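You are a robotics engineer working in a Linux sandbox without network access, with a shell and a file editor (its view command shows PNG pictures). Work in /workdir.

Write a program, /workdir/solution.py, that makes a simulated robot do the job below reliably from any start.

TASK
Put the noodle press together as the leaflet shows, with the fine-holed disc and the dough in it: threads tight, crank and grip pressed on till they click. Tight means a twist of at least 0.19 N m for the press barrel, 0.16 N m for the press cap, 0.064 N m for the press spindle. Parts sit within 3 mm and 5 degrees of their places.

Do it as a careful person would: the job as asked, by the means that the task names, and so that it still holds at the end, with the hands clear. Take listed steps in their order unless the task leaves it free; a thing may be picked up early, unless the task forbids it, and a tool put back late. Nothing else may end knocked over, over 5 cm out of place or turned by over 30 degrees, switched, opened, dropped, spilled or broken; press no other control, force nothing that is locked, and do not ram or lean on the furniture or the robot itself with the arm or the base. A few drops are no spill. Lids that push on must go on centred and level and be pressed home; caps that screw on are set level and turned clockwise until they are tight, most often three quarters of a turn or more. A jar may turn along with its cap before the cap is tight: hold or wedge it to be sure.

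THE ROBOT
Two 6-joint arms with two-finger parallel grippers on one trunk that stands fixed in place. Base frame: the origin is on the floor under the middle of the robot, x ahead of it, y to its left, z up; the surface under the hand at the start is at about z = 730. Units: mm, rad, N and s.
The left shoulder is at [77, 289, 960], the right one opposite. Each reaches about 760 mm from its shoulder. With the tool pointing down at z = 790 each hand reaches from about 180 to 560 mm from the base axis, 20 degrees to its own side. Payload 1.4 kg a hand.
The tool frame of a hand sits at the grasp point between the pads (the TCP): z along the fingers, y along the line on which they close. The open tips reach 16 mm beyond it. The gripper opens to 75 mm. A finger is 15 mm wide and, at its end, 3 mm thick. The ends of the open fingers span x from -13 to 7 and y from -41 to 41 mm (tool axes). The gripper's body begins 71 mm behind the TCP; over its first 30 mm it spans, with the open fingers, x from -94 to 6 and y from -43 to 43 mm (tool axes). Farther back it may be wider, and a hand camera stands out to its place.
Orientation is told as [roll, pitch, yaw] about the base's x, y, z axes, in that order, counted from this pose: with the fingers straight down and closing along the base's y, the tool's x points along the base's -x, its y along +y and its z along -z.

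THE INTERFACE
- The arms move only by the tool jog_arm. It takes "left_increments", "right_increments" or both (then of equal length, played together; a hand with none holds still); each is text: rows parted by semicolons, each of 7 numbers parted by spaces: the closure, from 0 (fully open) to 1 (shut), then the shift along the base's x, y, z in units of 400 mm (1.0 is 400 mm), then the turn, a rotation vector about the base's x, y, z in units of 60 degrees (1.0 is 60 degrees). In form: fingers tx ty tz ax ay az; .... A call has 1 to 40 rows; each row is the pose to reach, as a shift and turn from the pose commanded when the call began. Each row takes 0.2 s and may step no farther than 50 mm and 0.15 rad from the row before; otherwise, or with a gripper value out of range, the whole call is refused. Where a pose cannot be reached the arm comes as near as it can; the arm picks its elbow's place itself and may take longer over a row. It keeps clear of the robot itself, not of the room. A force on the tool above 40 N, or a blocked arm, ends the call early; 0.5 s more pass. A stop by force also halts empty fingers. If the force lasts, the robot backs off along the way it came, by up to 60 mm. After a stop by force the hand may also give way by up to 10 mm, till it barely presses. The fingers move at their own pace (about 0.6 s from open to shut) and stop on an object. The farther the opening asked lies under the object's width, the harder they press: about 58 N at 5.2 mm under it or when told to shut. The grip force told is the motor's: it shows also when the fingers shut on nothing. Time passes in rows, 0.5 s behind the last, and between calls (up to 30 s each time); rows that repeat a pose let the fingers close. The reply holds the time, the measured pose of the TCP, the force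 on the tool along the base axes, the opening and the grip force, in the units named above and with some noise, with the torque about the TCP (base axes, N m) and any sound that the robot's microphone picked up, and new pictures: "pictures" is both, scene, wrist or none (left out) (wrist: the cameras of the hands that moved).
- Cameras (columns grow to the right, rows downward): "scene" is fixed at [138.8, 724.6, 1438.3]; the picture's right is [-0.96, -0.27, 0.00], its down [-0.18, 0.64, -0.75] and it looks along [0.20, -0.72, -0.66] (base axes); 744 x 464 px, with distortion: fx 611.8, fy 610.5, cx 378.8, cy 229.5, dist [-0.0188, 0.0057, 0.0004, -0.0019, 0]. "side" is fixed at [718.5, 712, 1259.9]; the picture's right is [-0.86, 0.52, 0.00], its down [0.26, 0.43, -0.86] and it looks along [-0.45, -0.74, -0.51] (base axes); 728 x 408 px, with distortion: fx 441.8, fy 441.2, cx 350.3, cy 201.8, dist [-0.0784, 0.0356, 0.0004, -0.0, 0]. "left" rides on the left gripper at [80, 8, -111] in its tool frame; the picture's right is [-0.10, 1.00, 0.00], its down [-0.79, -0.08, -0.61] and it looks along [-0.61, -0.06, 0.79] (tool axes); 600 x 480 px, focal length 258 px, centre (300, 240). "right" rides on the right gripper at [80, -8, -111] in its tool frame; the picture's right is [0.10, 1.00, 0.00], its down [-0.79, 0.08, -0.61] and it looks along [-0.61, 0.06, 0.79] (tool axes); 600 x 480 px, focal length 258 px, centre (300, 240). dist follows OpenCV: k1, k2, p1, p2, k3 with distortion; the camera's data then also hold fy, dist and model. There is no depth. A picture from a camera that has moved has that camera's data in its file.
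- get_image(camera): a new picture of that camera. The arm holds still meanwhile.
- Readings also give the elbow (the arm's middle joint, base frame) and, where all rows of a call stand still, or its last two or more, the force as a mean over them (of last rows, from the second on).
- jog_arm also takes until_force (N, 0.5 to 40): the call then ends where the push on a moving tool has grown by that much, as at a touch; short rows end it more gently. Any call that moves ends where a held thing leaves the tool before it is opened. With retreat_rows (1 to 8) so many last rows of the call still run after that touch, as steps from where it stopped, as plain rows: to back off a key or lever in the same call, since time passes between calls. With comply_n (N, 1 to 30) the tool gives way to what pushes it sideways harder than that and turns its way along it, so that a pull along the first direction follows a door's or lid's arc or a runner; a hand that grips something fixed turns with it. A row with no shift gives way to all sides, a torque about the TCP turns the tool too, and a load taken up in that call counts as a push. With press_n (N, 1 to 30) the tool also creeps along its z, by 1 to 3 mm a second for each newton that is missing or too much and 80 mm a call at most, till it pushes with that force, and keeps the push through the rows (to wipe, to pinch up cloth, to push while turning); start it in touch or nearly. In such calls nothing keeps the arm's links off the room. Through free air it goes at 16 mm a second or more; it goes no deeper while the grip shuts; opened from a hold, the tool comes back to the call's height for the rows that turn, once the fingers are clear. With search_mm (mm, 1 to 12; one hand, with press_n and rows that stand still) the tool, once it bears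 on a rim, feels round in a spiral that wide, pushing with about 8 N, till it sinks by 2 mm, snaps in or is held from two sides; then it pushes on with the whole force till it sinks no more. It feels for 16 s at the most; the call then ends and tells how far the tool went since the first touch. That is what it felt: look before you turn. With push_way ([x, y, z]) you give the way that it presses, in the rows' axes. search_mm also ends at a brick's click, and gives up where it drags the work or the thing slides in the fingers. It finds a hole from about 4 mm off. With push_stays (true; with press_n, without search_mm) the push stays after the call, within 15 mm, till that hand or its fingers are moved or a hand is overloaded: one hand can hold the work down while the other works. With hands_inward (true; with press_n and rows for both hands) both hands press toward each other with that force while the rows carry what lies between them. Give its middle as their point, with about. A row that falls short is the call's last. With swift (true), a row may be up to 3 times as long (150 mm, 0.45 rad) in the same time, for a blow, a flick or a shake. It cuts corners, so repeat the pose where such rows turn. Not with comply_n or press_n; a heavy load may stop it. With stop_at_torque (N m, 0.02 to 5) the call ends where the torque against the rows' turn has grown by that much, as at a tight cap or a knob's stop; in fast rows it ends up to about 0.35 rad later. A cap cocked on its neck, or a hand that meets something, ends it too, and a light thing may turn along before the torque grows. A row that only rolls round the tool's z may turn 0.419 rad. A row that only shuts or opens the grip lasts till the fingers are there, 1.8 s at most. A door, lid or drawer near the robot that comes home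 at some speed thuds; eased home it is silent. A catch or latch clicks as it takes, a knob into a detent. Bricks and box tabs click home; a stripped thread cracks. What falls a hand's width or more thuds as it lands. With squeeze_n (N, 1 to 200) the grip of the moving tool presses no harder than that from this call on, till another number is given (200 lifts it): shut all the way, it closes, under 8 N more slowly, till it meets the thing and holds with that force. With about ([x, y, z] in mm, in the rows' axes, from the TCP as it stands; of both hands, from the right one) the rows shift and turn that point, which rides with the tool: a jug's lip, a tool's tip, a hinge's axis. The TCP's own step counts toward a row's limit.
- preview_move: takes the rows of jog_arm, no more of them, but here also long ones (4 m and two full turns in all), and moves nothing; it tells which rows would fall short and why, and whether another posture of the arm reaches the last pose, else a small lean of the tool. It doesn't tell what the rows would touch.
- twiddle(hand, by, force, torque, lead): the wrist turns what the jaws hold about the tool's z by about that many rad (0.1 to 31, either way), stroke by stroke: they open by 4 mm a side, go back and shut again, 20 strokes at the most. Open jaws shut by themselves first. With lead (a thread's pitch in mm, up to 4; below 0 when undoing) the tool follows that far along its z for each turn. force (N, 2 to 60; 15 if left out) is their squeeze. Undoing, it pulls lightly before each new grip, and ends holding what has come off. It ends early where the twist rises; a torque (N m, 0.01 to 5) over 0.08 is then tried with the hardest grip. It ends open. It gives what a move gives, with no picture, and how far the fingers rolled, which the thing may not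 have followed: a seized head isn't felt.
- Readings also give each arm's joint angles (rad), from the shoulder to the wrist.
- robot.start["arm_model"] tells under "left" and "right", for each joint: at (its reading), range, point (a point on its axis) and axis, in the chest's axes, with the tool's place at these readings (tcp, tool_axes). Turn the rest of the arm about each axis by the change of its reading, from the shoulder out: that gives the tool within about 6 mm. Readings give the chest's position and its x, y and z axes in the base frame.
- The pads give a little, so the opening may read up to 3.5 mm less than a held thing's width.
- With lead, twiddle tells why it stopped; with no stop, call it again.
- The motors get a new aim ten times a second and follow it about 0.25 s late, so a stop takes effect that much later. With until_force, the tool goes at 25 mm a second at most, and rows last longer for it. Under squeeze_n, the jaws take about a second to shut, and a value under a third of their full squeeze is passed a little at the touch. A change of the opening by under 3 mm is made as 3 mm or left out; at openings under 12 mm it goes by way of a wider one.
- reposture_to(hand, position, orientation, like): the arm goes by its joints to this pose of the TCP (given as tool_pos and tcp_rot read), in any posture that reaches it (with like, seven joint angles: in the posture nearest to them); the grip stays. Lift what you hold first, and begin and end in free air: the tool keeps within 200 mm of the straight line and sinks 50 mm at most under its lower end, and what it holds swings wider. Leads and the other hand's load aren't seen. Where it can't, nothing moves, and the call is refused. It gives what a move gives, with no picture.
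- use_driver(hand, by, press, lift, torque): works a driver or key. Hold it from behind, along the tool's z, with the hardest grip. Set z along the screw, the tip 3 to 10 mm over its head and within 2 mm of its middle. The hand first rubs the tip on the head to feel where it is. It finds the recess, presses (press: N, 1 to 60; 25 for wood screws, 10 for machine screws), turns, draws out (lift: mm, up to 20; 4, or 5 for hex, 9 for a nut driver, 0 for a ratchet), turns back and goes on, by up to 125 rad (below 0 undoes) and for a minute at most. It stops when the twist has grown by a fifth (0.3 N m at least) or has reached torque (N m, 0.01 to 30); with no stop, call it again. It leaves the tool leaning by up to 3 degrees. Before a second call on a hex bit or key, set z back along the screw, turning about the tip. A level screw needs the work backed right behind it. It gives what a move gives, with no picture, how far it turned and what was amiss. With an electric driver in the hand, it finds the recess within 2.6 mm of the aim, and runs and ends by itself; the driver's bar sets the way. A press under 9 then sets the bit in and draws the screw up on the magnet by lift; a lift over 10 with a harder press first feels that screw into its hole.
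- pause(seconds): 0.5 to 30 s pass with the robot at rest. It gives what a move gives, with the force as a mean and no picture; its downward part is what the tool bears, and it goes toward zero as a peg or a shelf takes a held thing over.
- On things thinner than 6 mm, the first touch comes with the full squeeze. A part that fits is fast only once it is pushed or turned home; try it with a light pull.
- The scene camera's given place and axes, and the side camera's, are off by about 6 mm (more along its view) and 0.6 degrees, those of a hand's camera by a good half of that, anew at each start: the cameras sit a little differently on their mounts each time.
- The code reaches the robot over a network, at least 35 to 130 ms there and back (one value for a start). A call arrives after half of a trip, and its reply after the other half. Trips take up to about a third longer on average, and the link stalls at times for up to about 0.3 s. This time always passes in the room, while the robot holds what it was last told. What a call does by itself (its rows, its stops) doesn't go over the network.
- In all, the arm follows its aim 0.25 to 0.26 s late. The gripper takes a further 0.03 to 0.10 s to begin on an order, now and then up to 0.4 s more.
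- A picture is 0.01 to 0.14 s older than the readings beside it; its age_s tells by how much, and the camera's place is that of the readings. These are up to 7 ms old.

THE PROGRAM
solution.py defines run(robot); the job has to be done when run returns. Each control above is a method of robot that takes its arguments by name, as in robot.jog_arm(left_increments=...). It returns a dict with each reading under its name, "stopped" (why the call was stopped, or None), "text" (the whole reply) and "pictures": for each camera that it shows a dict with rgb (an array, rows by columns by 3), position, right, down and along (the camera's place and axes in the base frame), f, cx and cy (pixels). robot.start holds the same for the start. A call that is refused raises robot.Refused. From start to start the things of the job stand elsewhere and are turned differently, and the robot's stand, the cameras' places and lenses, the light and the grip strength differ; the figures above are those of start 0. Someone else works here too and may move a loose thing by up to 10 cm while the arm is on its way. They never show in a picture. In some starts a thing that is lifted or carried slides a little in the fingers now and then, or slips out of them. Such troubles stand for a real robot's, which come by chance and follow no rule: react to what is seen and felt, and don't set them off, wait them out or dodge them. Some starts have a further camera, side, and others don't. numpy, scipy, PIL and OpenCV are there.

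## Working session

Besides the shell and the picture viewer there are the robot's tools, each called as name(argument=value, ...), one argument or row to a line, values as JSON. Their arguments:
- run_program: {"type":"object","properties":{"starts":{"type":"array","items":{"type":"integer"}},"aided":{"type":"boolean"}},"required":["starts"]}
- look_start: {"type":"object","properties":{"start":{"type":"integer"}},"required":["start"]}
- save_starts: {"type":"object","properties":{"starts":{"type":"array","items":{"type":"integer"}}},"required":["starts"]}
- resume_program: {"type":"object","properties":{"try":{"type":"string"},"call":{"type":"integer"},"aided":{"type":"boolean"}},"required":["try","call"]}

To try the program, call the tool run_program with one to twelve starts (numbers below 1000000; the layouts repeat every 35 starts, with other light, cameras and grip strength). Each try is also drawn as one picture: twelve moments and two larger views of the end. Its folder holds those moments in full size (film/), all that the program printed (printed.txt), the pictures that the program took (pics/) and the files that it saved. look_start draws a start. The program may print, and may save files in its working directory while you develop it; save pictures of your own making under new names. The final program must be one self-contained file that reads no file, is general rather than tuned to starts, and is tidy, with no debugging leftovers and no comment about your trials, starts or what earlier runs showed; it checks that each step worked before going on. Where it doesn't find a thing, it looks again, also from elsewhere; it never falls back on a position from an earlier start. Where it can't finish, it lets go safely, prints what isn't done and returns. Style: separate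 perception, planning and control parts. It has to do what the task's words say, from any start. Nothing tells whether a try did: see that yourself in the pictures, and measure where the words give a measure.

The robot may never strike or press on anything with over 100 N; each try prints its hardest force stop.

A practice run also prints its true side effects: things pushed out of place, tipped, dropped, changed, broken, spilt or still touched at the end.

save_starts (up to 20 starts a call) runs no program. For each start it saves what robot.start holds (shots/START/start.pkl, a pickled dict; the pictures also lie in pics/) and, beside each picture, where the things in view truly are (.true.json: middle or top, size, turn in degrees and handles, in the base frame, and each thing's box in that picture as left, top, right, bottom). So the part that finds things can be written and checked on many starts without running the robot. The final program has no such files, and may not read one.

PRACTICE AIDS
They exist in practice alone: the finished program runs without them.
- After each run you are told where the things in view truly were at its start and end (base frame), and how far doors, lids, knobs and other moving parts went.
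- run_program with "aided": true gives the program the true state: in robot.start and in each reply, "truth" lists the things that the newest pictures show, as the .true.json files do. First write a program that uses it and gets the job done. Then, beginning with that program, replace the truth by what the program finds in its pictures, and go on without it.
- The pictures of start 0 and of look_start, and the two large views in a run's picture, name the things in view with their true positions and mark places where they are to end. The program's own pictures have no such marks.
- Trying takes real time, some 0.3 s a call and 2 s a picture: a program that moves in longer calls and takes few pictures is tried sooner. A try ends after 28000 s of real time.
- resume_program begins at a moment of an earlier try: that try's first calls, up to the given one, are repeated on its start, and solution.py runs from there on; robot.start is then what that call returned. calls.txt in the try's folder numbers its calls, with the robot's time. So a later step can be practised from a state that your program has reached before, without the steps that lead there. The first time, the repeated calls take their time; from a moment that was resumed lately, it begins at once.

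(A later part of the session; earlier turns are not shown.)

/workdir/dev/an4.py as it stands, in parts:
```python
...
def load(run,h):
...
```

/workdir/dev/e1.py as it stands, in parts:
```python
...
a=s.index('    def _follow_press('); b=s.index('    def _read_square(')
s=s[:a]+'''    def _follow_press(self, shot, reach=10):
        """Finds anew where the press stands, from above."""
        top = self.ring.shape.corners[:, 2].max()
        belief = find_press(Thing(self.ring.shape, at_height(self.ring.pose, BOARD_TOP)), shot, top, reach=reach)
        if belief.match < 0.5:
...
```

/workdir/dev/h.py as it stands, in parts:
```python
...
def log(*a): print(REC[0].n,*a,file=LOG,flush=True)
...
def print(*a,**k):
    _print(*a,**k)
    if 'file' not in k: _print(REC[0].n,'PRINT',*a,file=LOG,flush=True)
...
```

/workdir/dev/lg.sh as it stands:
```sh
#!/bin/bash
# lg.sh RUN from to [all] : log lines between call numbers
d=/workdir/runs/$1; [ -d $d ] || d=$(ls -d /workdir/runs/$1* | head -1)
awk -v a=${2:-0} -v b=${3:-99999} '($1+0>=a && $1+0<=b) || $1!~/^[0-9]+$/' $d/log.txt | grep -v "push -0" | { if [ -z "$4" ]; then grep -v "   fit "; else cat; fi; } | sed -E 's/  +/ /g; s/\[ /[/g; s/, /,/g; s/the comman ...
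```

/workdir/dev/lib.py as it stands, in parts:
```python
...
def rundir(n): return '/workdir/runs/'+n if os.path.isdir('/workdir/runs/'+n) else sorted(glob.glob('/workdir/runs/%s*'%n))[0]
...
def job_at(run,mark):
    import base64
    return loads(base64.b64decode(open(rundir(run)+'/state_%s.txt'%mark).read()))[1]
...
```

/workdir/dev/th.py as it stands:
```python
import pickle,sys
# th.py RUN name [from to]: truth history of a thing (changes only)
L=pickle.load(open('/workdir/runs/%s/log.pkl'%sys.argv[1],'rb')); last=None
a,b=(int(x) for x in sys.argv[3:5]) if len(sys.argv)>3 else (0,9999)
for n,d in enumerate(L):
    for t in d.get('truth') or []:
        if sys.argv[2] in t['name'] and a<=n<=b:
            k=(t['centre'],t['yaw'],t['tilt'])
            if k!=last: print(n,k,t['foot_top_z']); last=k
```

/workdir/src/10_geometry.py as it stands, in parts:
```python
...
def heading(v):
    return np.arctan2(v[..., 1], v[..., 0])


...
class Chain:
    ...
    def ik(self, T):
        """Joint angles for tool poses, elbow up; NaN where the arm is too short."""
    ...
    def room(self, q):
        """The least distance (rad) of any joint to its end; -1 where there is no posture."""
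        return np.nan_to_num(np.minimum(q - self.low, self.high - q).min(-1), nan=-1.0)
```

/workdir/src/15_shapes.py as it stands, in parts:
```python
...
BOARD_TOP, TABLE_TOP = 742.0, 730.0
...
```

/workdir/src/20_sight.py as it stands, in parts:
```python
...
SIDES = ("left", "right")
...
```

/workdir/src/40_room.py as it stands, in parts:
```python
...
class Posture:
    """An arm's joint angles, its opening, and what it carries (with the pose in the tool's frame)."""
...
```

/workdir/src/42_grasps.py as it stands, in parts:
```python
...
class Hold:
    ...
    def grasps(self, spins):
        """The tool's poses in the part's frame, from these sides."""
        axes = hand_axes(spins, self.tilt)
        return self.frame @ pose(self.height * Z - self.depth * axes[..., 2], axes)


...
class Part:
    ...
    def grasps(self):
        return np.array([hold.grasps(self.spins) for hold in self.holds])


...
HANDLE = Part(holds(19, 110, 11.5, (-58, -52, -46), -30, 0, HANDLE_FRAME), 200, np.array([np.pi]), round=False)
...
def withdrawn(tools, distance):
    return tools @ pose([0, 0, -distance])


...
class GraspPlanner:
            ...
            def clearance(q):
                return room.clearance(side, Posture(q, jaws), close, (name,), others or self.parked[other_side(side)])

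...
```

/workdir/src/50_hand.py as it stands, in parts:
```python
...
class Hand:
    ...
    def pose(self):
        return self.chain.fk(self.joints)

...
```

```bash
cd /workdir; grep -l CRASH runs/036*/log.txt; grep -E "PRINT|plan|site|MARK (disc|barrel|dough|piston|cap|spindle|crank|grip) " runs/036_start2/log.txt | cut -c1-150 | head -30; cat > dev/t1.py <<'E'
from lib import *
job=job_at('036_start2','spindle_on'); room=job.room
for n,t in room.things.items(): print(n,t.middle)
R=room.things['ring'].pose; print(R[:3,3],np.degrees(heading(R[:3,0])))
R[2,3]=BOARD_TOP
for h in HANDLE.holds:
    tool=R@h.grasps(HANDLE.spins)[0]; q=room.chains['left'].ik(np.array([tool,withdrawn(tool,45)])); print(np.degrees(h.tilt),q,room.chains['left'].room(q),room.clearance('left',Posture(q,h.jaws),(),('ring',),job.grasps.parked['right']))
E
cd dev; OMP_NUM_THREADS=1 python3 t1.py; grep -E "  press " ../runs/036_start2/log.txt | awk 'NR%6==0' | cut -c1-160
```

```text
43 MARK disc t 55 wall 96
43 site [ 348. -254.] 62 []
43 plan disc [('right', 30, 1, 11, [514, -137, 769], 1)]
74 MARK barrel t 144 wall 224
74 plan ring [('right', 10, 10, 10, [348, -254, 742], 1)]
86 plan barrel [('right', -35, 95, 3, [348, -254, 757], 1)]
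88 plan barrel [('right', -45, 95, 3, [369, -474, 742], 1), ('right', 35, 78, 0, [348, -254, 757], 1)]
101 plan barrel [('right', 35, 78, 0, [348, -254, 757], 1)]
235 MARK dough t 420 wall 649
235 plan dough [('left', -80, 60, 5, [471, 186, 762], 0), ('left', 55, 70, 6, [350, -258, 851], 1)]
247 plan dough [('left', 55, 70, 6, [350, -258, 851], 1)]
249 PRINT Trouble with the dough: the dough is not where it was.
294 plan dough [('left', -70, 60, 5, [541, 262, 742], 1), ('left', 55, 70, 6, [350, -257, 851], 1)]
306 plan dough [('left', 55, 70, 6, [350, -257, 851], 1)]
339 MARK piston t 623 wall 826
339 plan piston [('right', 40, 22, 10, [350, -257, 851], 1)]
374 MARK cap t 681 wall 878
374 plan cap [('right', 0, 8, 10, [350, -258, 856], 1)]
578 MARK spindle t 1020 wall 1490
578 plan spindle [('right', 30, 103, 3, [347, -258, 873], 1)]
611 PRINT Trouble with the spindle: the left hand cannot take hold of the press.
656 PRINT Trouble with the spindle: the left hand cannot take hold of the press.
701 PRINT Trouble with the spindle: the left hand cannot take hold of the press.
748 PRINT Trouble with the spindle: the left hand cannot take hold of the press.
795 PRINT Trouble with the spindle: the left hand cannot take hold of the press.
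spare disc 0 [381.92 224.74 745.86]
spare disc 1 [382.63  53.19 747.67]
grip [ 470.9  -498.24  752.48]
crank [ 455.58 -409.05  759.42]
disc's support [382.52 139.57 745.81]
ring [ 376.88 -215.07  866.27]
spindle's support [ 565.54 -407.07  756.86]
[ 350.18 -256.93  741.36] 57.70695368811556
-58.00000000000001 [[ 0.83   nan   nan   nan  1.04 -1.26]
 [ 0.79   nan   nan   nan  1.03 -1.3 ]] [-1. -1.] [-80. -80.]
-52.0 [[ 0.8    nan   nan   nan  0.93 -1.27]
 [ 0.75   nan   nan   nan  0.93 -1.33]] [-1. -1.] [-80. -80.]
-46.0 [[ 0.77   nan   nan   nan  0.83 -1.29]
 [ 0.72   nan   nan   nan  0.82 -1.36]] [-1. -1.] [-80. -80.]
166   press [ 348.6 -255.7  742.4] 11.5 barrel [345, -258, 808] y142 t0 [753, 863]; ring [369, -214, 751] y-118 t0 [742, 761]
218   press [ 349.3 -256.9  742.2] 7.5 barrel [345, -260, 804] y21 t0 [749, 859]; ring [369, -216, 752] y-118 t0 [742, 761]
431   press [ 351.5 -258.8  744.1] 107.0 cap [346, -261, 864] y64 t0 [849, 879]; ring [372, -218, 751] y-121 t0 [742, 761]
515   press [ 349.6 -259.1  743.8] 107.0 cap [344, -261, 864] y54 t0 [849, 879]; ring [371, -219, 751] y-122 t0 [742, 761]
```

```bash
cd /workdir; for s in 11 23; do echo == $s; grep -E "PRINT|plan|site|stock|picked|set down" runs/036_start$s/log.txt | sed -E "s/'spare disc .': \([^)]*\), //g" | cut -c1-230 | head -40; done
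```

```text
== 11
43 stock missing [] {'disc': ([312, 249, 747], 1.69), 'cap': ([283, -280, 755], 1.69), 'barrel': ([304, 40, 767], 1.64), 'grip': ([509, 58, 754], 1.63), 'spindle': ([523, -287, 800], 1.6), 'dough': ([634, 95, 770], 1.44), 'piston'
43 site [ 281. -131.] 74 ['barrel']
43 plan barrel [('right', 100, 78, 0, [457, -202, 767], 0)]
52 picked right pos [281.9  54.  790.6] F [ 1.2  1.3 -4.7] T [0.06 0.03 0.02] w 49.6 gf 56.0 [] barrel [308, 24, 789] y58 t90 [764, 815]
57 set down [ 457. -202.  767.]
57 plan ring [('right', 10, 10, 10, [281, -131, 742], 1)]
64 picked right pos [449.1 -24.  779.6] F [ 2.8  3.1 -3.6] T [-0.06 -0.05  0.02] w 61.2 gf 55.9 [] ring [453, 7, 772] y-91 t2 [760, 783]
69 set down [ 281. -131.  742.]
69 plan disc [('left', 0, 1, 11, [281, -131, 769], 1)]
77 picked left pos [311.  248.1 797.8] F [-0.7  0.  -2.7] T [ 0.02 -0.07 -0.02] w 47.3 gf 16.3 [] disc [330, 234, 785] y-90 t0 [784, 786]
129 plan barrel [('left', -35, 95, 3, [281, -133, 757], 1)]
137 picked left pos [432.  -89.8 774.8] F [ 1.1 -1.2 -6.4] T [ 0.05 -0.09 -0.03] w 49.6 gf 56.0 [] barrel [430, -157, 770] y-160 t87 [739, 801]
284 plan dough [('left', -90, 71, 5, [396, 300, 762], 0), ('left', 45, 70, 6, [283, -139, 851], 1)]
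291 picked left pos [602.4  91.6 786.1] F [ 0.4  0.  -0.4] T [-0.01 -0.03  0.  ] w 35.4 gf 0.1 [] dough [633, 65, 766] y110 t59 [721, 812]
296 set down [396. 300. 762.]
296 plan dough [('left', 45, 70, 6, [283, -139, 851], 1)]
298 PRINT Trouble with the dough: the dough is not where it was.
343 stock missing [] {'cap': ([284, -280, 754], 1.69), 'grip': ([509, 57, 753], 1.63), 'spindle': ([522, -288, 798], 1.6), 'piston': ([551, 318, 750], 1.63), 'crank': ([411, -296, 758], 1.24), 'dough': ([625, 109, 762], 1.39)}
343 plan dough [('left', -70, 70, 6, [385, -115, 742], 1), ('right', 20, 70, 6, [282, -139, 851], 1)]
349 PRINT Trouble with the dough: the jaws closed to 35 mm on the dough.
396 stock missing [] {'cap': ([284, -279, 755], 1.69), 'grip': ([509, 59, 753], 1.63), 'spindle': ([523, -286, 799], 1.6), 'piston': ([552, 319, 749], 1.63), 'crank': ([411, -296, 758], 1.24), 'dough': ([627, 110, 763], 1.39)}
396 plan dough [('left', -90, 71, 5, [431, 302, 762], 0), ('left', 55, 70, 6, [282, -141, 851], 1)]
402 PRINT Trouble with the dough: the jaws closed to 35 mm on the dough.
449 stock missing [] {'cap': ([284, -279, 755], 1.69), 'grip': ([509, 57, 754], 1.63), 'spindle': ([522, -287, 798], 1.6), 'piston': ([551, 319, 749], 1.63), 'crank': ([411, -296, 758], 1.24), 'dough': ([625, 108, 764], 1.31)}
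449 plan dough [('left', -90, 71, 5, [431, 302, 762], 0), ('left', 55, 70, 6, [281, -141, 851], 1)]
451 PRINT Trouble with the dough: the dough is not where it was.
496 stock missing [] {'cap': ([284, -278, 756], 1.69), 'grip': ([510, 58, 753], 1.63), 'spindle': ([522, -288, 797], 1.6), 'piston': ([551, 319, 749], 1.63), 'crank': ([410, -297, 758], 1.24), 'dough': ([627, 109, 763], 1.31)}
496 plan dough [('left', -70, 70, 6, [374, 94, 742], 1), ('right', 20, 70, 6, [282, -140, 851], 1)]
498 plan dough [('left', -80, 71, 9, [396, 300, 762], 0), ('left', 45, 70, 6, [282, -140, 851], 1)]
503 PRINT Trouble with the dough: the jaws closed to 35 mm on the dough.
550 stock missing [] {'cap': ([284, -279, 755], 1.69), 'grip': ([508, 57, 754], 1.63), 'spindle': ([524, -287, 798], 1.6), 'piston': ([551, 319, 749], 1.63), 'crank': ([413, -295, 758], 1.24), 'dough': ([626, 109, 763], 1.32)}
550 plan dough [('left', -70, 70, 6, [411, 61, 742], 1), ('right', 20, 70, 6, [282, -140, 851], 1)]
552 plan dough [('left', -80, 71, 9, [396, 300, 762], 0), ('left', 45, 70, 6, [282, -140, 851], 1)]
557 PRINT Trouble with the dough: the jaws closed to 35 mm on the dough.
557 PRINT Giving up: the dough could not be put on. Not done: dough, piston, cap, spindle, crank, grip.
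== 23
43 stock missing [] {'disc': ([329, 181, 747], 1.68), 'cap': ([494, -176, 756], 1.65), 'grip': ([295, -221, 752], 1.65), 'spindle': ([503, -367, 800], 1.57), 'piston': ([332, -71, 754], 1.53), 'dough': ([636, 77, 759], 1.44), 'bar
43 site [ 332. -196.] 62 ['grip']
43 plan grip [('right', -85, 19, 10, [321, -396, 753], 0)]
50 picked right pos [ 294.8 -222.5  793.5] F [-0.1 -0.7 -1.6] T [ 0.04 -0.01 -0.01] w 20.0 gf 59.7 ['heard: thud, thud'] grip [301, -223, 785] y33 t84 [771, 800]
55 set down [ 321. -396.  753.]
55 plan disc [('right', 30, 1, 11, [456, -96, 769], 1)]
63 picked right pos [326.6 178.6 786.9] F [ 0.4 -0.2 -2.3] T [ 0.06 -0.05 -0.04] w 47.3 gf 17.2 [] disc [326, 178, 776] y-90 t2 [774, 778]
91 plan ring [('right', 10, 10, 10, [332, -196, 742], 1)]
98 picked right pos [446.4 -97.9 782.6] F [-2.3 -0.7 -3.9] T [-0.05 -0.08 -0.05] w 61.2 gf 58.2 [] ring [450, -45, 771] y-89 t2 [759, 783]
103 set down [ 332. -196.  742.]
103 plan barrel [('right', 55, 78, 0, [416, 58, 742], 1), ('left', 35, 78, 0, [332, -196, 757], 1)]
105 PRINT Trouble with the barrel: the barrel is not where it was.
150 stock missing ['barrel'] {'cap': ([494, -176, 755], 1.65), 'spindle': ([502, -367, 799], 1.57), 'piston': ([333, -70, 756], 1.53), 'dough': ([636, 77, 759], 1.44), 'crank': ([391, -368, 759], 1.35)}
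161 PRINT Trouble with the barrel: the jaws closed to 0 mm on the barrel.
216 stock missing ['barrel'] {'cap': ([493, -176, 756], 1.65), 'spindle': ([502, -367, 798], 1.57), 'piston': ([333, -71, 757], 1.53), 'dough': ([636, 78, 759], 1.44), 'crank': ([391, -368, 759], 1.35)}
227 PRINT Trouble with the barrel: the jaws closed to 0 mm on the barrel.
282 stock missing ['barrel'] {'cap': ([495, -175, 755], 1.65), 'spindle': ([502, -367, 798], 1.57), 'dough': ([634, 78, 758], 1.44), 'crank': ([391, -368, 759], 1.35), 'piston': ([332, -70, 756], 1.23)}
294 PRINT Trouble with the barrel: the jaws closed to 0 mm on the barrel.
349 stock missing ['barrel'] {'cap': ([493, -176, 755], 1.65), 'spindle': ([503, -366, 799], 1.57), 'dough': ([635, 77, 759], 1.44), 'crank': ([391, -368, 759], 1.35), 'piston': ([333, -73, 758], 1.23)}
360 PRINT Trouble with the barrel: the jaws closed to 0 mm on the barrel.
415 stock missing ['barrel'] {'cap': ([494, -177, 756], 1.65), 'spindle': ([503, -367, 799], 1.57), 'dough': ([635, 77, 759], 1.44), 'crank': ([391, -368, 759], 1.35), 'piston': ([333, -71, 758], 1.23)}
422 PRINT Trouble with the barrel: the press is not to be seen.
422 PRINT Giving up: the barrel could not be put on. Not done: barrel, dough, piston, cap, spindle, crank, grip.
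```

```bash
cd /workdir; grep -n -B12 "thud" runs/036_start23/texts.txt | grep -E "^[0-9]+.(---|right_tool|right_tcp|right_ft|heard|right_grip_w)" | cut -c1-170 | head; W=200 dev/lg.sh 036_start23 43 51 all; cat dev/debug.py | head -60; python3 dev/th.py 036_start23 barrel 40 52
```

```text
691-right_tool_pos: [299.2, -219.4, 794.3]
692-right_tcp_rot: [0.003, -0.11, -0.313]
693-right_ft_force: [-0.1, -0.7, -1.6]
695-right_grip_width: 20.0
702:heard: thud, thud
43 stock missing {'spare disc 1': ([327,97,750],1.67),'spare disc 2': ([330,268,746],1.64),'disc': ([329,181,747],1.68),'cap': ([494,-176,756],1.65),'grip': ([295,-221,752],1.65),'spindle': ([503,-367
43 MARK disc t 55 wall 62
43 site [332. -196.] 62 ['grip']
43 plan grip [('right',-85,19,10,[321,-396,753],0)]
45 fit grip [1.2 0.5 0.6] [0. 0. 0.7] m 0.76 s 1.00
50 fit grip [0.5 -0.5 -3. ] [-0. 6.3 -0.1] m 0.55 s 1.00
50 fit grip [-0.1 -0.5 -2.1] [-0. 5.7 -0.1] m 0.52 s 1.00
50 picked right pos [294.8 -222.5 793.5] F [-0.1 -0.7 -1.6] T [0.04 -0.01 -0.01] w 20.0 gf 59.7 ['heard: thud,thud'] grip [301,-223,785] y33 t84 [771,800]
import pickle,time,os,base64,zlib
np.set_printoptions(precision=2,suppress=True,linewidth=200)
class Rec:
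    """logs calls; texts go to texts.txt"""
    def __init__(s,robot):
        s.r=robot; s.start=robot.start; s.Refused=robot.Refused; s.n=0; s.log=[]; s.truth={}; s.f=open('texts.txt','w'); s.keep('start',{},s.start); s.pic=0
    def keep(s,name,kw,r):
        d={k:v for k,v in r.items() if k!='pictures'}; d['call']=name; d['kw']=kw; s.log.append(d)
        for t in r.get('truth') or []: s.truth[t['name']]=t
        s.f.write('--- %d %s %s\n%s\n'%(s.n,name,{k:(v if 'incr' not in k else '%d rows, last %s'%(v.count(';')+1,v.split(';')[-1])) for k,v in kw.items()},r.get('text'))); s.f.flush()
    def __getattr__(s,name):
        def call(**kw):
            s.n+=1
            t0=time.time(); r=getattr(s.r,name)(**kw); s.f.write('wall %.1f\n'%(time.time()-t0)); s.keep(name,kw,r); return r
        return call
    def save(s): pickle.dump(s.log,open('log.pkl','wb'))
def crop(s,P,half=45,size=400,rot=True):
    c=s.project(np.array([P],float))[0]; h=half*s.focal/max(30,(np.array(P)-s.camera[:3,3])@s.camera[:3,2]); k=size/2/h
    M=np.array([[k,0,size/2-k*c[0]],[0,k,size/2-k*c[1]]])
    if rot: M=np.array([[-1,0,size],[0,-1,size]])@np.vstack([M,[0,0,1]])
    return cv2.warpAffine(s.rgb[:,:,::-1].copy(),M,(size,size),flags=cv2.INTER_CUBIC),M
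def overlay(s,bs,cam=None,screens=(),size=400,half=None):
    cam=s.camera if cam is None else cam
    C=np.vstack([place(b.pose,b.shape.corners[b.shape.corners[:,0]<(70 if len(bs)>1 else 999)]) for b in bs]); P=(C.min(0)+C.max(0))/2
    im,M=crop(s,P,half or np.linalg.norm(C-P,axis=1).max()*1.1+8,size)
    for b in bs:
        t=EdgeTrace(b,s,cam,list(screens)+[(o.shape,o.pose) for o in bs if o is not b])
        for p,o in zip(t.pixels@M[:,:2].T+M[:,2],t.outline):
            cv2.circle(im,(int(p[0]*16),int(p[1]*16)),14,(0,255,0) if o else (255,0,255),-1,cv2.LINE_AA,4)
    return im
def pack(s):
    d={k:v for k,v in s.__dict__.items() if k not in('tones','colours','slopes','free','frame','materials','own_masks')}; d['rgb']=cv2.imencode('.png',s.rgb)[1]; return d
def unpack(d):
    s=Shot.__new__(Shot); s.own_masks=None; s.__dict__.update(d); s.rgb=cv2.imdecode(d['rgb'],1); s.mask_hand(inverse(s.tool)@s.camera); return s
import io
def _named():
    d={('cls',k):v for k,v in globals().items() if isinstance(v,type) and v.__module__==Shape.__module__}
    d.update({('shape',k):v for k,v in SHAPES.items()}); d.update({('table',k,i):s.table for k,v in SHAPES.items() for i,s in enumerate(v.solids) if hasattr(s,'table')})
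    d.update({('step',s.name):s for s in STEPS}); d.update({('rest',k,i):r for k,v in LOOKS.items() for i,r in enumerate(v[1])}); return d
def dumps(o):
    ids={id(v):k for k,v in _named().items()}; f=io.BytesIO()
    class P(pickle.Pickler):
        def persistent_id(s,x): return repr(ids[id(x)]) if id(x) in ids else 'robot' if isinstance(x,Rec) else 'none' if isinstance(x,type) and issubclass(x,Exception) else None
    P(f).dump(o); return zlib.compress(f.getvalue(),1)
def loads(b):
    d={repr(k):v for k,v in _named().items()}
    class U(pickle.Unpickler):
        def persistent_load(s,k): return globals().get('REC',[None])[0] if k=='robot' else d.get(k)
    return U(io.BytesIO(zlib.decompress(b))).load()
40 ([242.0, -200.0, 767.0], 8.0, 90) [742.0, 792.0]
48 ([257.0, -200.0, 767.0], 2.0, 90) [732.0, 802.0]
49 ([94.0, -193.0, 69.0], -166.0, 90) [34.0, 104.0]
50 ([94.0, -193.0, 70.0], -166.0, 90) [35.0, 105.0]
51 ([95.0, -193.0, 70.0], -166.0, 90) [36.0, 105.0]
```

```bash
cd /workdir; cat > dev/t1.py <<'E'
from lib import *
L=pickle.load(open(rundir('036_start23')+'/log.pkl','rb'))
for k in range(42,51):
    d=L[k]; T={t['name']:t for t in d.get('truth') or []}
    print(k,d['call'],d.get('t'),d.get('right_tool_pos'),d.get('right_tcp_rot'),d.get('right_grip_width'),[(n[:9],T[n]['centre'],T[n]['yaw']) for n in('press barrel','wooden crank grip') if n in T])
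job=job_at('036_start23','disc'); room=job.room
for n in ('barrel','grip'): print(n,room.things[n].middle,room.things[n].pose[:3,2])
print(room.calibration.board)
E
cd dev; python3 t1.py; ls ../runs/036_start23/pics | head -70 | tail -22 | grep png; python3 - <<'E'
import cv2,numpy as np,glob
f=sorted(glob.glob('/workdir/runs/036_start23/pics/0*_right.png')); f=[x for x in f if 44<=int(x.split('/')[-1][:3])<=51]
cv2.imwrite('/workdir/dev/v/a.jpg',np.hstack([cv2.imread(x) for x in f]))
E
```

```text
42 get_image None None None None [('press bar', [242.0, -200.0, 767.0], 8.0), ('wooden cr', [301.0, -219.0, 753.0], -21.0)]
43 jog_arm 54.6 [238.9, -401.0, 990.7] [0.003, -0.108, -0.513] 75.1 [('press bar', [242.0, -200.0, 767.0], 8.0), ('wooden cr', [301.0, -219.0, 753.0], -21.0)]
44 jog_arm 87.1 [296.6, -211.8, 803.3] [0.019, -0.107, -0.33] 37.1 [('press bar', [242.0, -200.0, 767.0], 8.0), ('wooden cr', [301.0, -219.0, 753.0], -21.0)]
45 get_image None None None None [('press bar', [242.0, -200.0, 767.0], 8.0), ('wooden cr', [301.0, -219.0, 753.0], -21.0)]
46 jog_arm 88.2 [296.1, -216.9, 785.1] [0.009, -0.108, -0.314] 37.1 [('press bar', [242.0, -200.0, 767.0], 8.0), ('wooden cr', [301.0, -219.0, 753.0], -21.0)]
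47 jog_arm 89.6 [299.2, -219.3, 762.2] [0.007, -0.106, -0.314] 37.1 [('press bar', [242.0, -200.0, 767.0], 8.0), ('wooden cr', [301.0, -219.0, 753.0], -21.0)]
48 jog_arm 91.5 [299.3, -219.6, 762.2] [0.007, -0.108, -0.314] 20.0 [('press bar', [257.0, -200.0, 767.0], 2.0), ('wooden cr', [301.0, -222.0, 754.0], 32.0)]
49 jog_arm 92.9 [299.2, -219.4, 794.3] [0.003, -0.11, -0.313] 20.0 [('press bar', [94.0, -193.0, 69.0], -166.0), ('wooden cr', [301.0, -223.0, 785.0], 33.0)]
50 get_image None None None None [('press bar', [94.0, -193.0, 70.0], -166.0), ('wooden cr', [301.0, -223.0, 785.0], 33.0)]
barrel [ 235.46 -200.95  765.5 ] [ 0.01 -1.   -0.01]
grip [ 295.47 -221.44  752.16] [-0.93  0.38  0.  ]
[415.65 -75.5   -0.01]
054_right.png
060_right.png
062_right.png
069_right.png
076_right.png
080_left.png
081_right.png
082_left.png
086_right.png
087_left.png
092_right.pngTraceback (most recent call last):
  File "<stdin>", line 3, in <module>
    return _nx.concatenate(arrs, 1, dtype=dtype, casting=casting)
           ~~~~~~~~~~~~~~~^^^^^^^^^^^^^^^^^^^^^^^^^^^^^^^^^^^^^^^
ValueError: need at least one array to concatenate
```

View /workdir/dev/v/a.jpg

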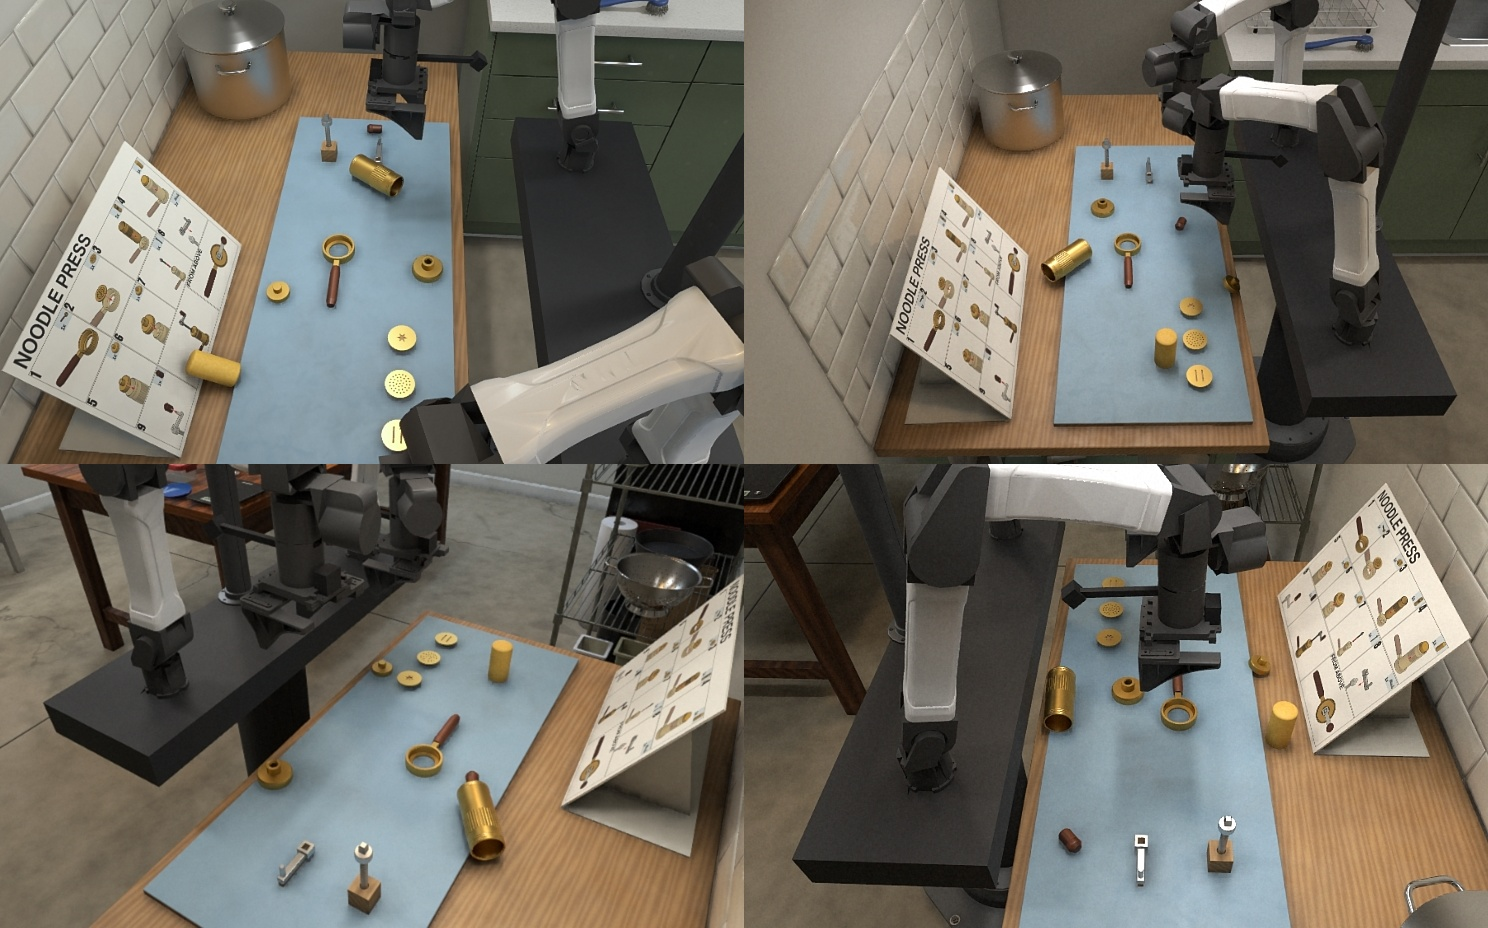

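```bash
cd /workdir; cat > dev/mv.py <<'E'
# moves of things that no hand is near
from lib import *
for run in sorted(sum([glob.glob('/workdir/runs/%s_start*'%a) for a in sys.argv[1:]],[])):
    try: L=pickle.load(open(run+'/log.pkl','rb'))
    except Exception: continue
    last={}; out=[]; prev=None
    for k,d in enumerate(L):
        if 'right_tool_pos' in d: P=[np.array(d[s+'_tool_pos']) for s in SIDES]; prev=prev or P
        for t in d.get('truth') or []:
            n=t['name']; c=np.array(t['centre'])
            if n in last and np.linalg.norm(c-last[n][0])>4 and last[n][0][2]<803 and not (n!='press ring' and n!='press barrel' and 'press ring' in last and np.linalg.norm((last[n][0]-last['press ring'][0])[:2])<60):
                near=min(np.linalg.norm(p-x) for p in P+prev for x in (c,last[n][0]))
                if near>62: out.append('  %d(%d) %s %s->%s y%d->%d near %d'%(k,last[n][2],n[-7:],last[n][0].astype(int),c.astype(int),last[n][1],t['yaw'],near))
            last[n]=(c,t['yaw'],k)
        prev=P
    print(run.split('/')[-1]); print('\n'.join(out[:7])) if out else None
E
cd dev; python3 mv.py 033 035 036
```

```text
033_start0
  80(79)  barrel [290   0 767]->[285   3 767] y118->151 near 143
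  81(80)  barrel [285   3 767]->[269  11 767] y151->151 near 149
033_start1
  48(47)  barrel [515 -24 767]->[504 -27 767] y135->-164 near 92
  49(48)  barrel [504 -27 767]->[491 -31 767] y-164->-164 near 79
033_start15
  48(47)  barrel [ 374 -500  767]->[ 370 -490  767] y136->113 near 621
033_start19
  49(48)  barrel [ 495 -220  767]->[ 479 -203  767] y135->135 near 172
  203(202)  barrel [ 534 -238  767]->[ 515 -219  767] y-45->-45 near 92
033_start22
  48(47)  barrel [597  87 767]->[593  85 767] y128->-153 near 153
  49(48)  barrel [593  85 767]->[576  76 767] y-153->-153 near 136
033_start4
  50(49)  barrel [ 265 -178  767]->[ 288 -184  767] y-14->-14 near 376
035_start10
035_start13
  48(47)  barrel [ 475 -399  767]->[ 472 -407  767] y101->-110 near 368
  49(48)  barrel [ 472 -407  767]->[ 466 -422  767] y-110->-110 near 369
  105(104)  barrel [ 467 -421  767]->[ 477 -394  767] y-110->69 near 62
035_start19
  48(47)  barrel [ 495 -220  767]->[ 486 -211  767] y74->135 near 185
  49(48)  barrel [ 486 -211  767]->[ 479 -203  767] y135->135 near 173
035_start2
  48(47)  barrel [ 449 -332  767]->[ 463 -312  767] y73->55 near 448
035_start21
  48(47)  barrel [266  46 767]->[283  40 767] y-6->-19 near 194
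  49(48)  barrel [283  40 767]->[290  38 767] y-19->-19 near 184
  51(50) gh roll [ 413 -129  783]->[ 413 -191  762] y-75->1 near 86
035_start22
  48(47)  barrel [597  87 767]->[589  83 767] y128->-153 near 149
  49(48)  barrel [589  83 767]->[575  76 767] y-153->-153 near 136
035_start3
  48(47)  barrel [595  24 767]->[592  27 767] y163->132 near 333
035_start32
  49(48)  barrel [204 -75 767]->[224 -74 767] y46->3 near 265
035_start4
  49(48)  barrel [ 264 -178  767]->[ 274 -181  767] y66->-14 near 381
  50(49)  barrel [ 274 -181  767]->[ 287 -184  767] y-14->-14 near 379
035_start9
  48(47)  barrel [ 593 -222  767]->[ 589 -225  767] y-138->-143 near 159
036_start10
036_start11
036_start14
  49(48)  barrel [605 -23 766]->[612 -70 765] y9->-84 near 246
  50(49)  barrel [612 -70 765]->[615 -94 764] y-84->-114 near 255
  51(50)  barrel [615 -94 764]->[ 646 -290  761] y-114->100 near 257
  345(344) ess cap [ 538 -265  757]->[ 558 -242  757] y87->91 near 68
036_start2
  49(48)  barrel [ 450 -331  767]->[ 463 -312  767] y55->55 near 449
036_start23
036_start24
036_start27
  2(1)  barrel [ 627 -257  767]->[ 623 -254  767] y-39->-40 near 444
  8(7)  barrel [ 625 -255  767]->[ 628 -258  767] y-40->-40 near 260
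036_start3
  48(47)  barrel [595  24 767]->[592  27 767] y163->132 near 333
  107(106)  barrel [422 -12 767]->[422  -3 767] y90->90 near 151
036_start31
  48(47)  barrel [ 592 -420  767]->[ 570 -416  767] y166->171 near 299
  142(141) nk grip [ 520 -447  753]->[ 514 -443  753] y175->93 near 88
036_start8
  48(47)  barrel [ 500 -176  767]->[ 513 -167  767] y119->34 near 409
  49(48)  barrel [ 513 -167  767]->[ 521 -162  767] y34->34 near 422
  124(123) ess cap [366  63 757]->[306  42 757] y93->97 near 131
  696(695) ss ring [ 318 -168  751]->[ 321 -167  756] y-122->-121 near 67
  699(698) ss ring [ 323 -167  756]->[ 324 -164  751] y-119->-120 near 105
```

```bash
cd /workdir && wc -l src/* && ls dev && ls -d try* runs* 2>/dev/null | head
```

```text
    16 src/00_head.py
   201 src/10_geometry.py
   210 src/15_shapes.py
   345 src/20_sight.py
   152 src/25_fit.py
   210 src/30_find.py
    41 src/32_tell.py
   106 src/34_follow.py
   215 src/40_room.py
   293 src/42_grasps.py
    55 src/44_views.py
   220 src/46_steps.py
   161 src/50_hand.py
   190 src/60_mover.py
    87 src/62_scout.py
   317 src/64_fitter.py
   114 src/70_job.py
  2933 total
an1.py
an2.py
an3.py
an4.pkl
an4.py
an5.py
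an6.pkl
an6.py
an7.py
build.py
cat.sh
collect1.py
collect2.py
cov.py
d1.py
d10.py
d11.py
d12.py
d2.py
d3.py
d4.py
d5.py
d6.py
d7.py
d8.py
d9.py
debug.py
dry.py
e1.py
e2.py
e9.py
ed.py
exp.py
fing.py
found
fr.py
go.sh
h.py
im.py
jr.py
jumps.py
kin.py
kp.py
lay.py
lg.sh
lib.py
m1.py
m2.py
m3.py
m4.py
mem.py
mkstate.py
mont.py
mv.py
p1.py
probe.py
q.py
r1.py
r2.py
r3.py
r4.py
r5.py
r6.py
r7.py
s006.pkl
sm.sh
sol_033.py
t1.py
t2.py
t3.py
t4.py
t5.py
t6.py
t7.py
th.py
v
vs.py
w.py
x1.py
x10.py
x2.py
x3.py
x4.py
x5.py
x6.py
x7.py
x8.py
x9.py
xl.py
runs
```

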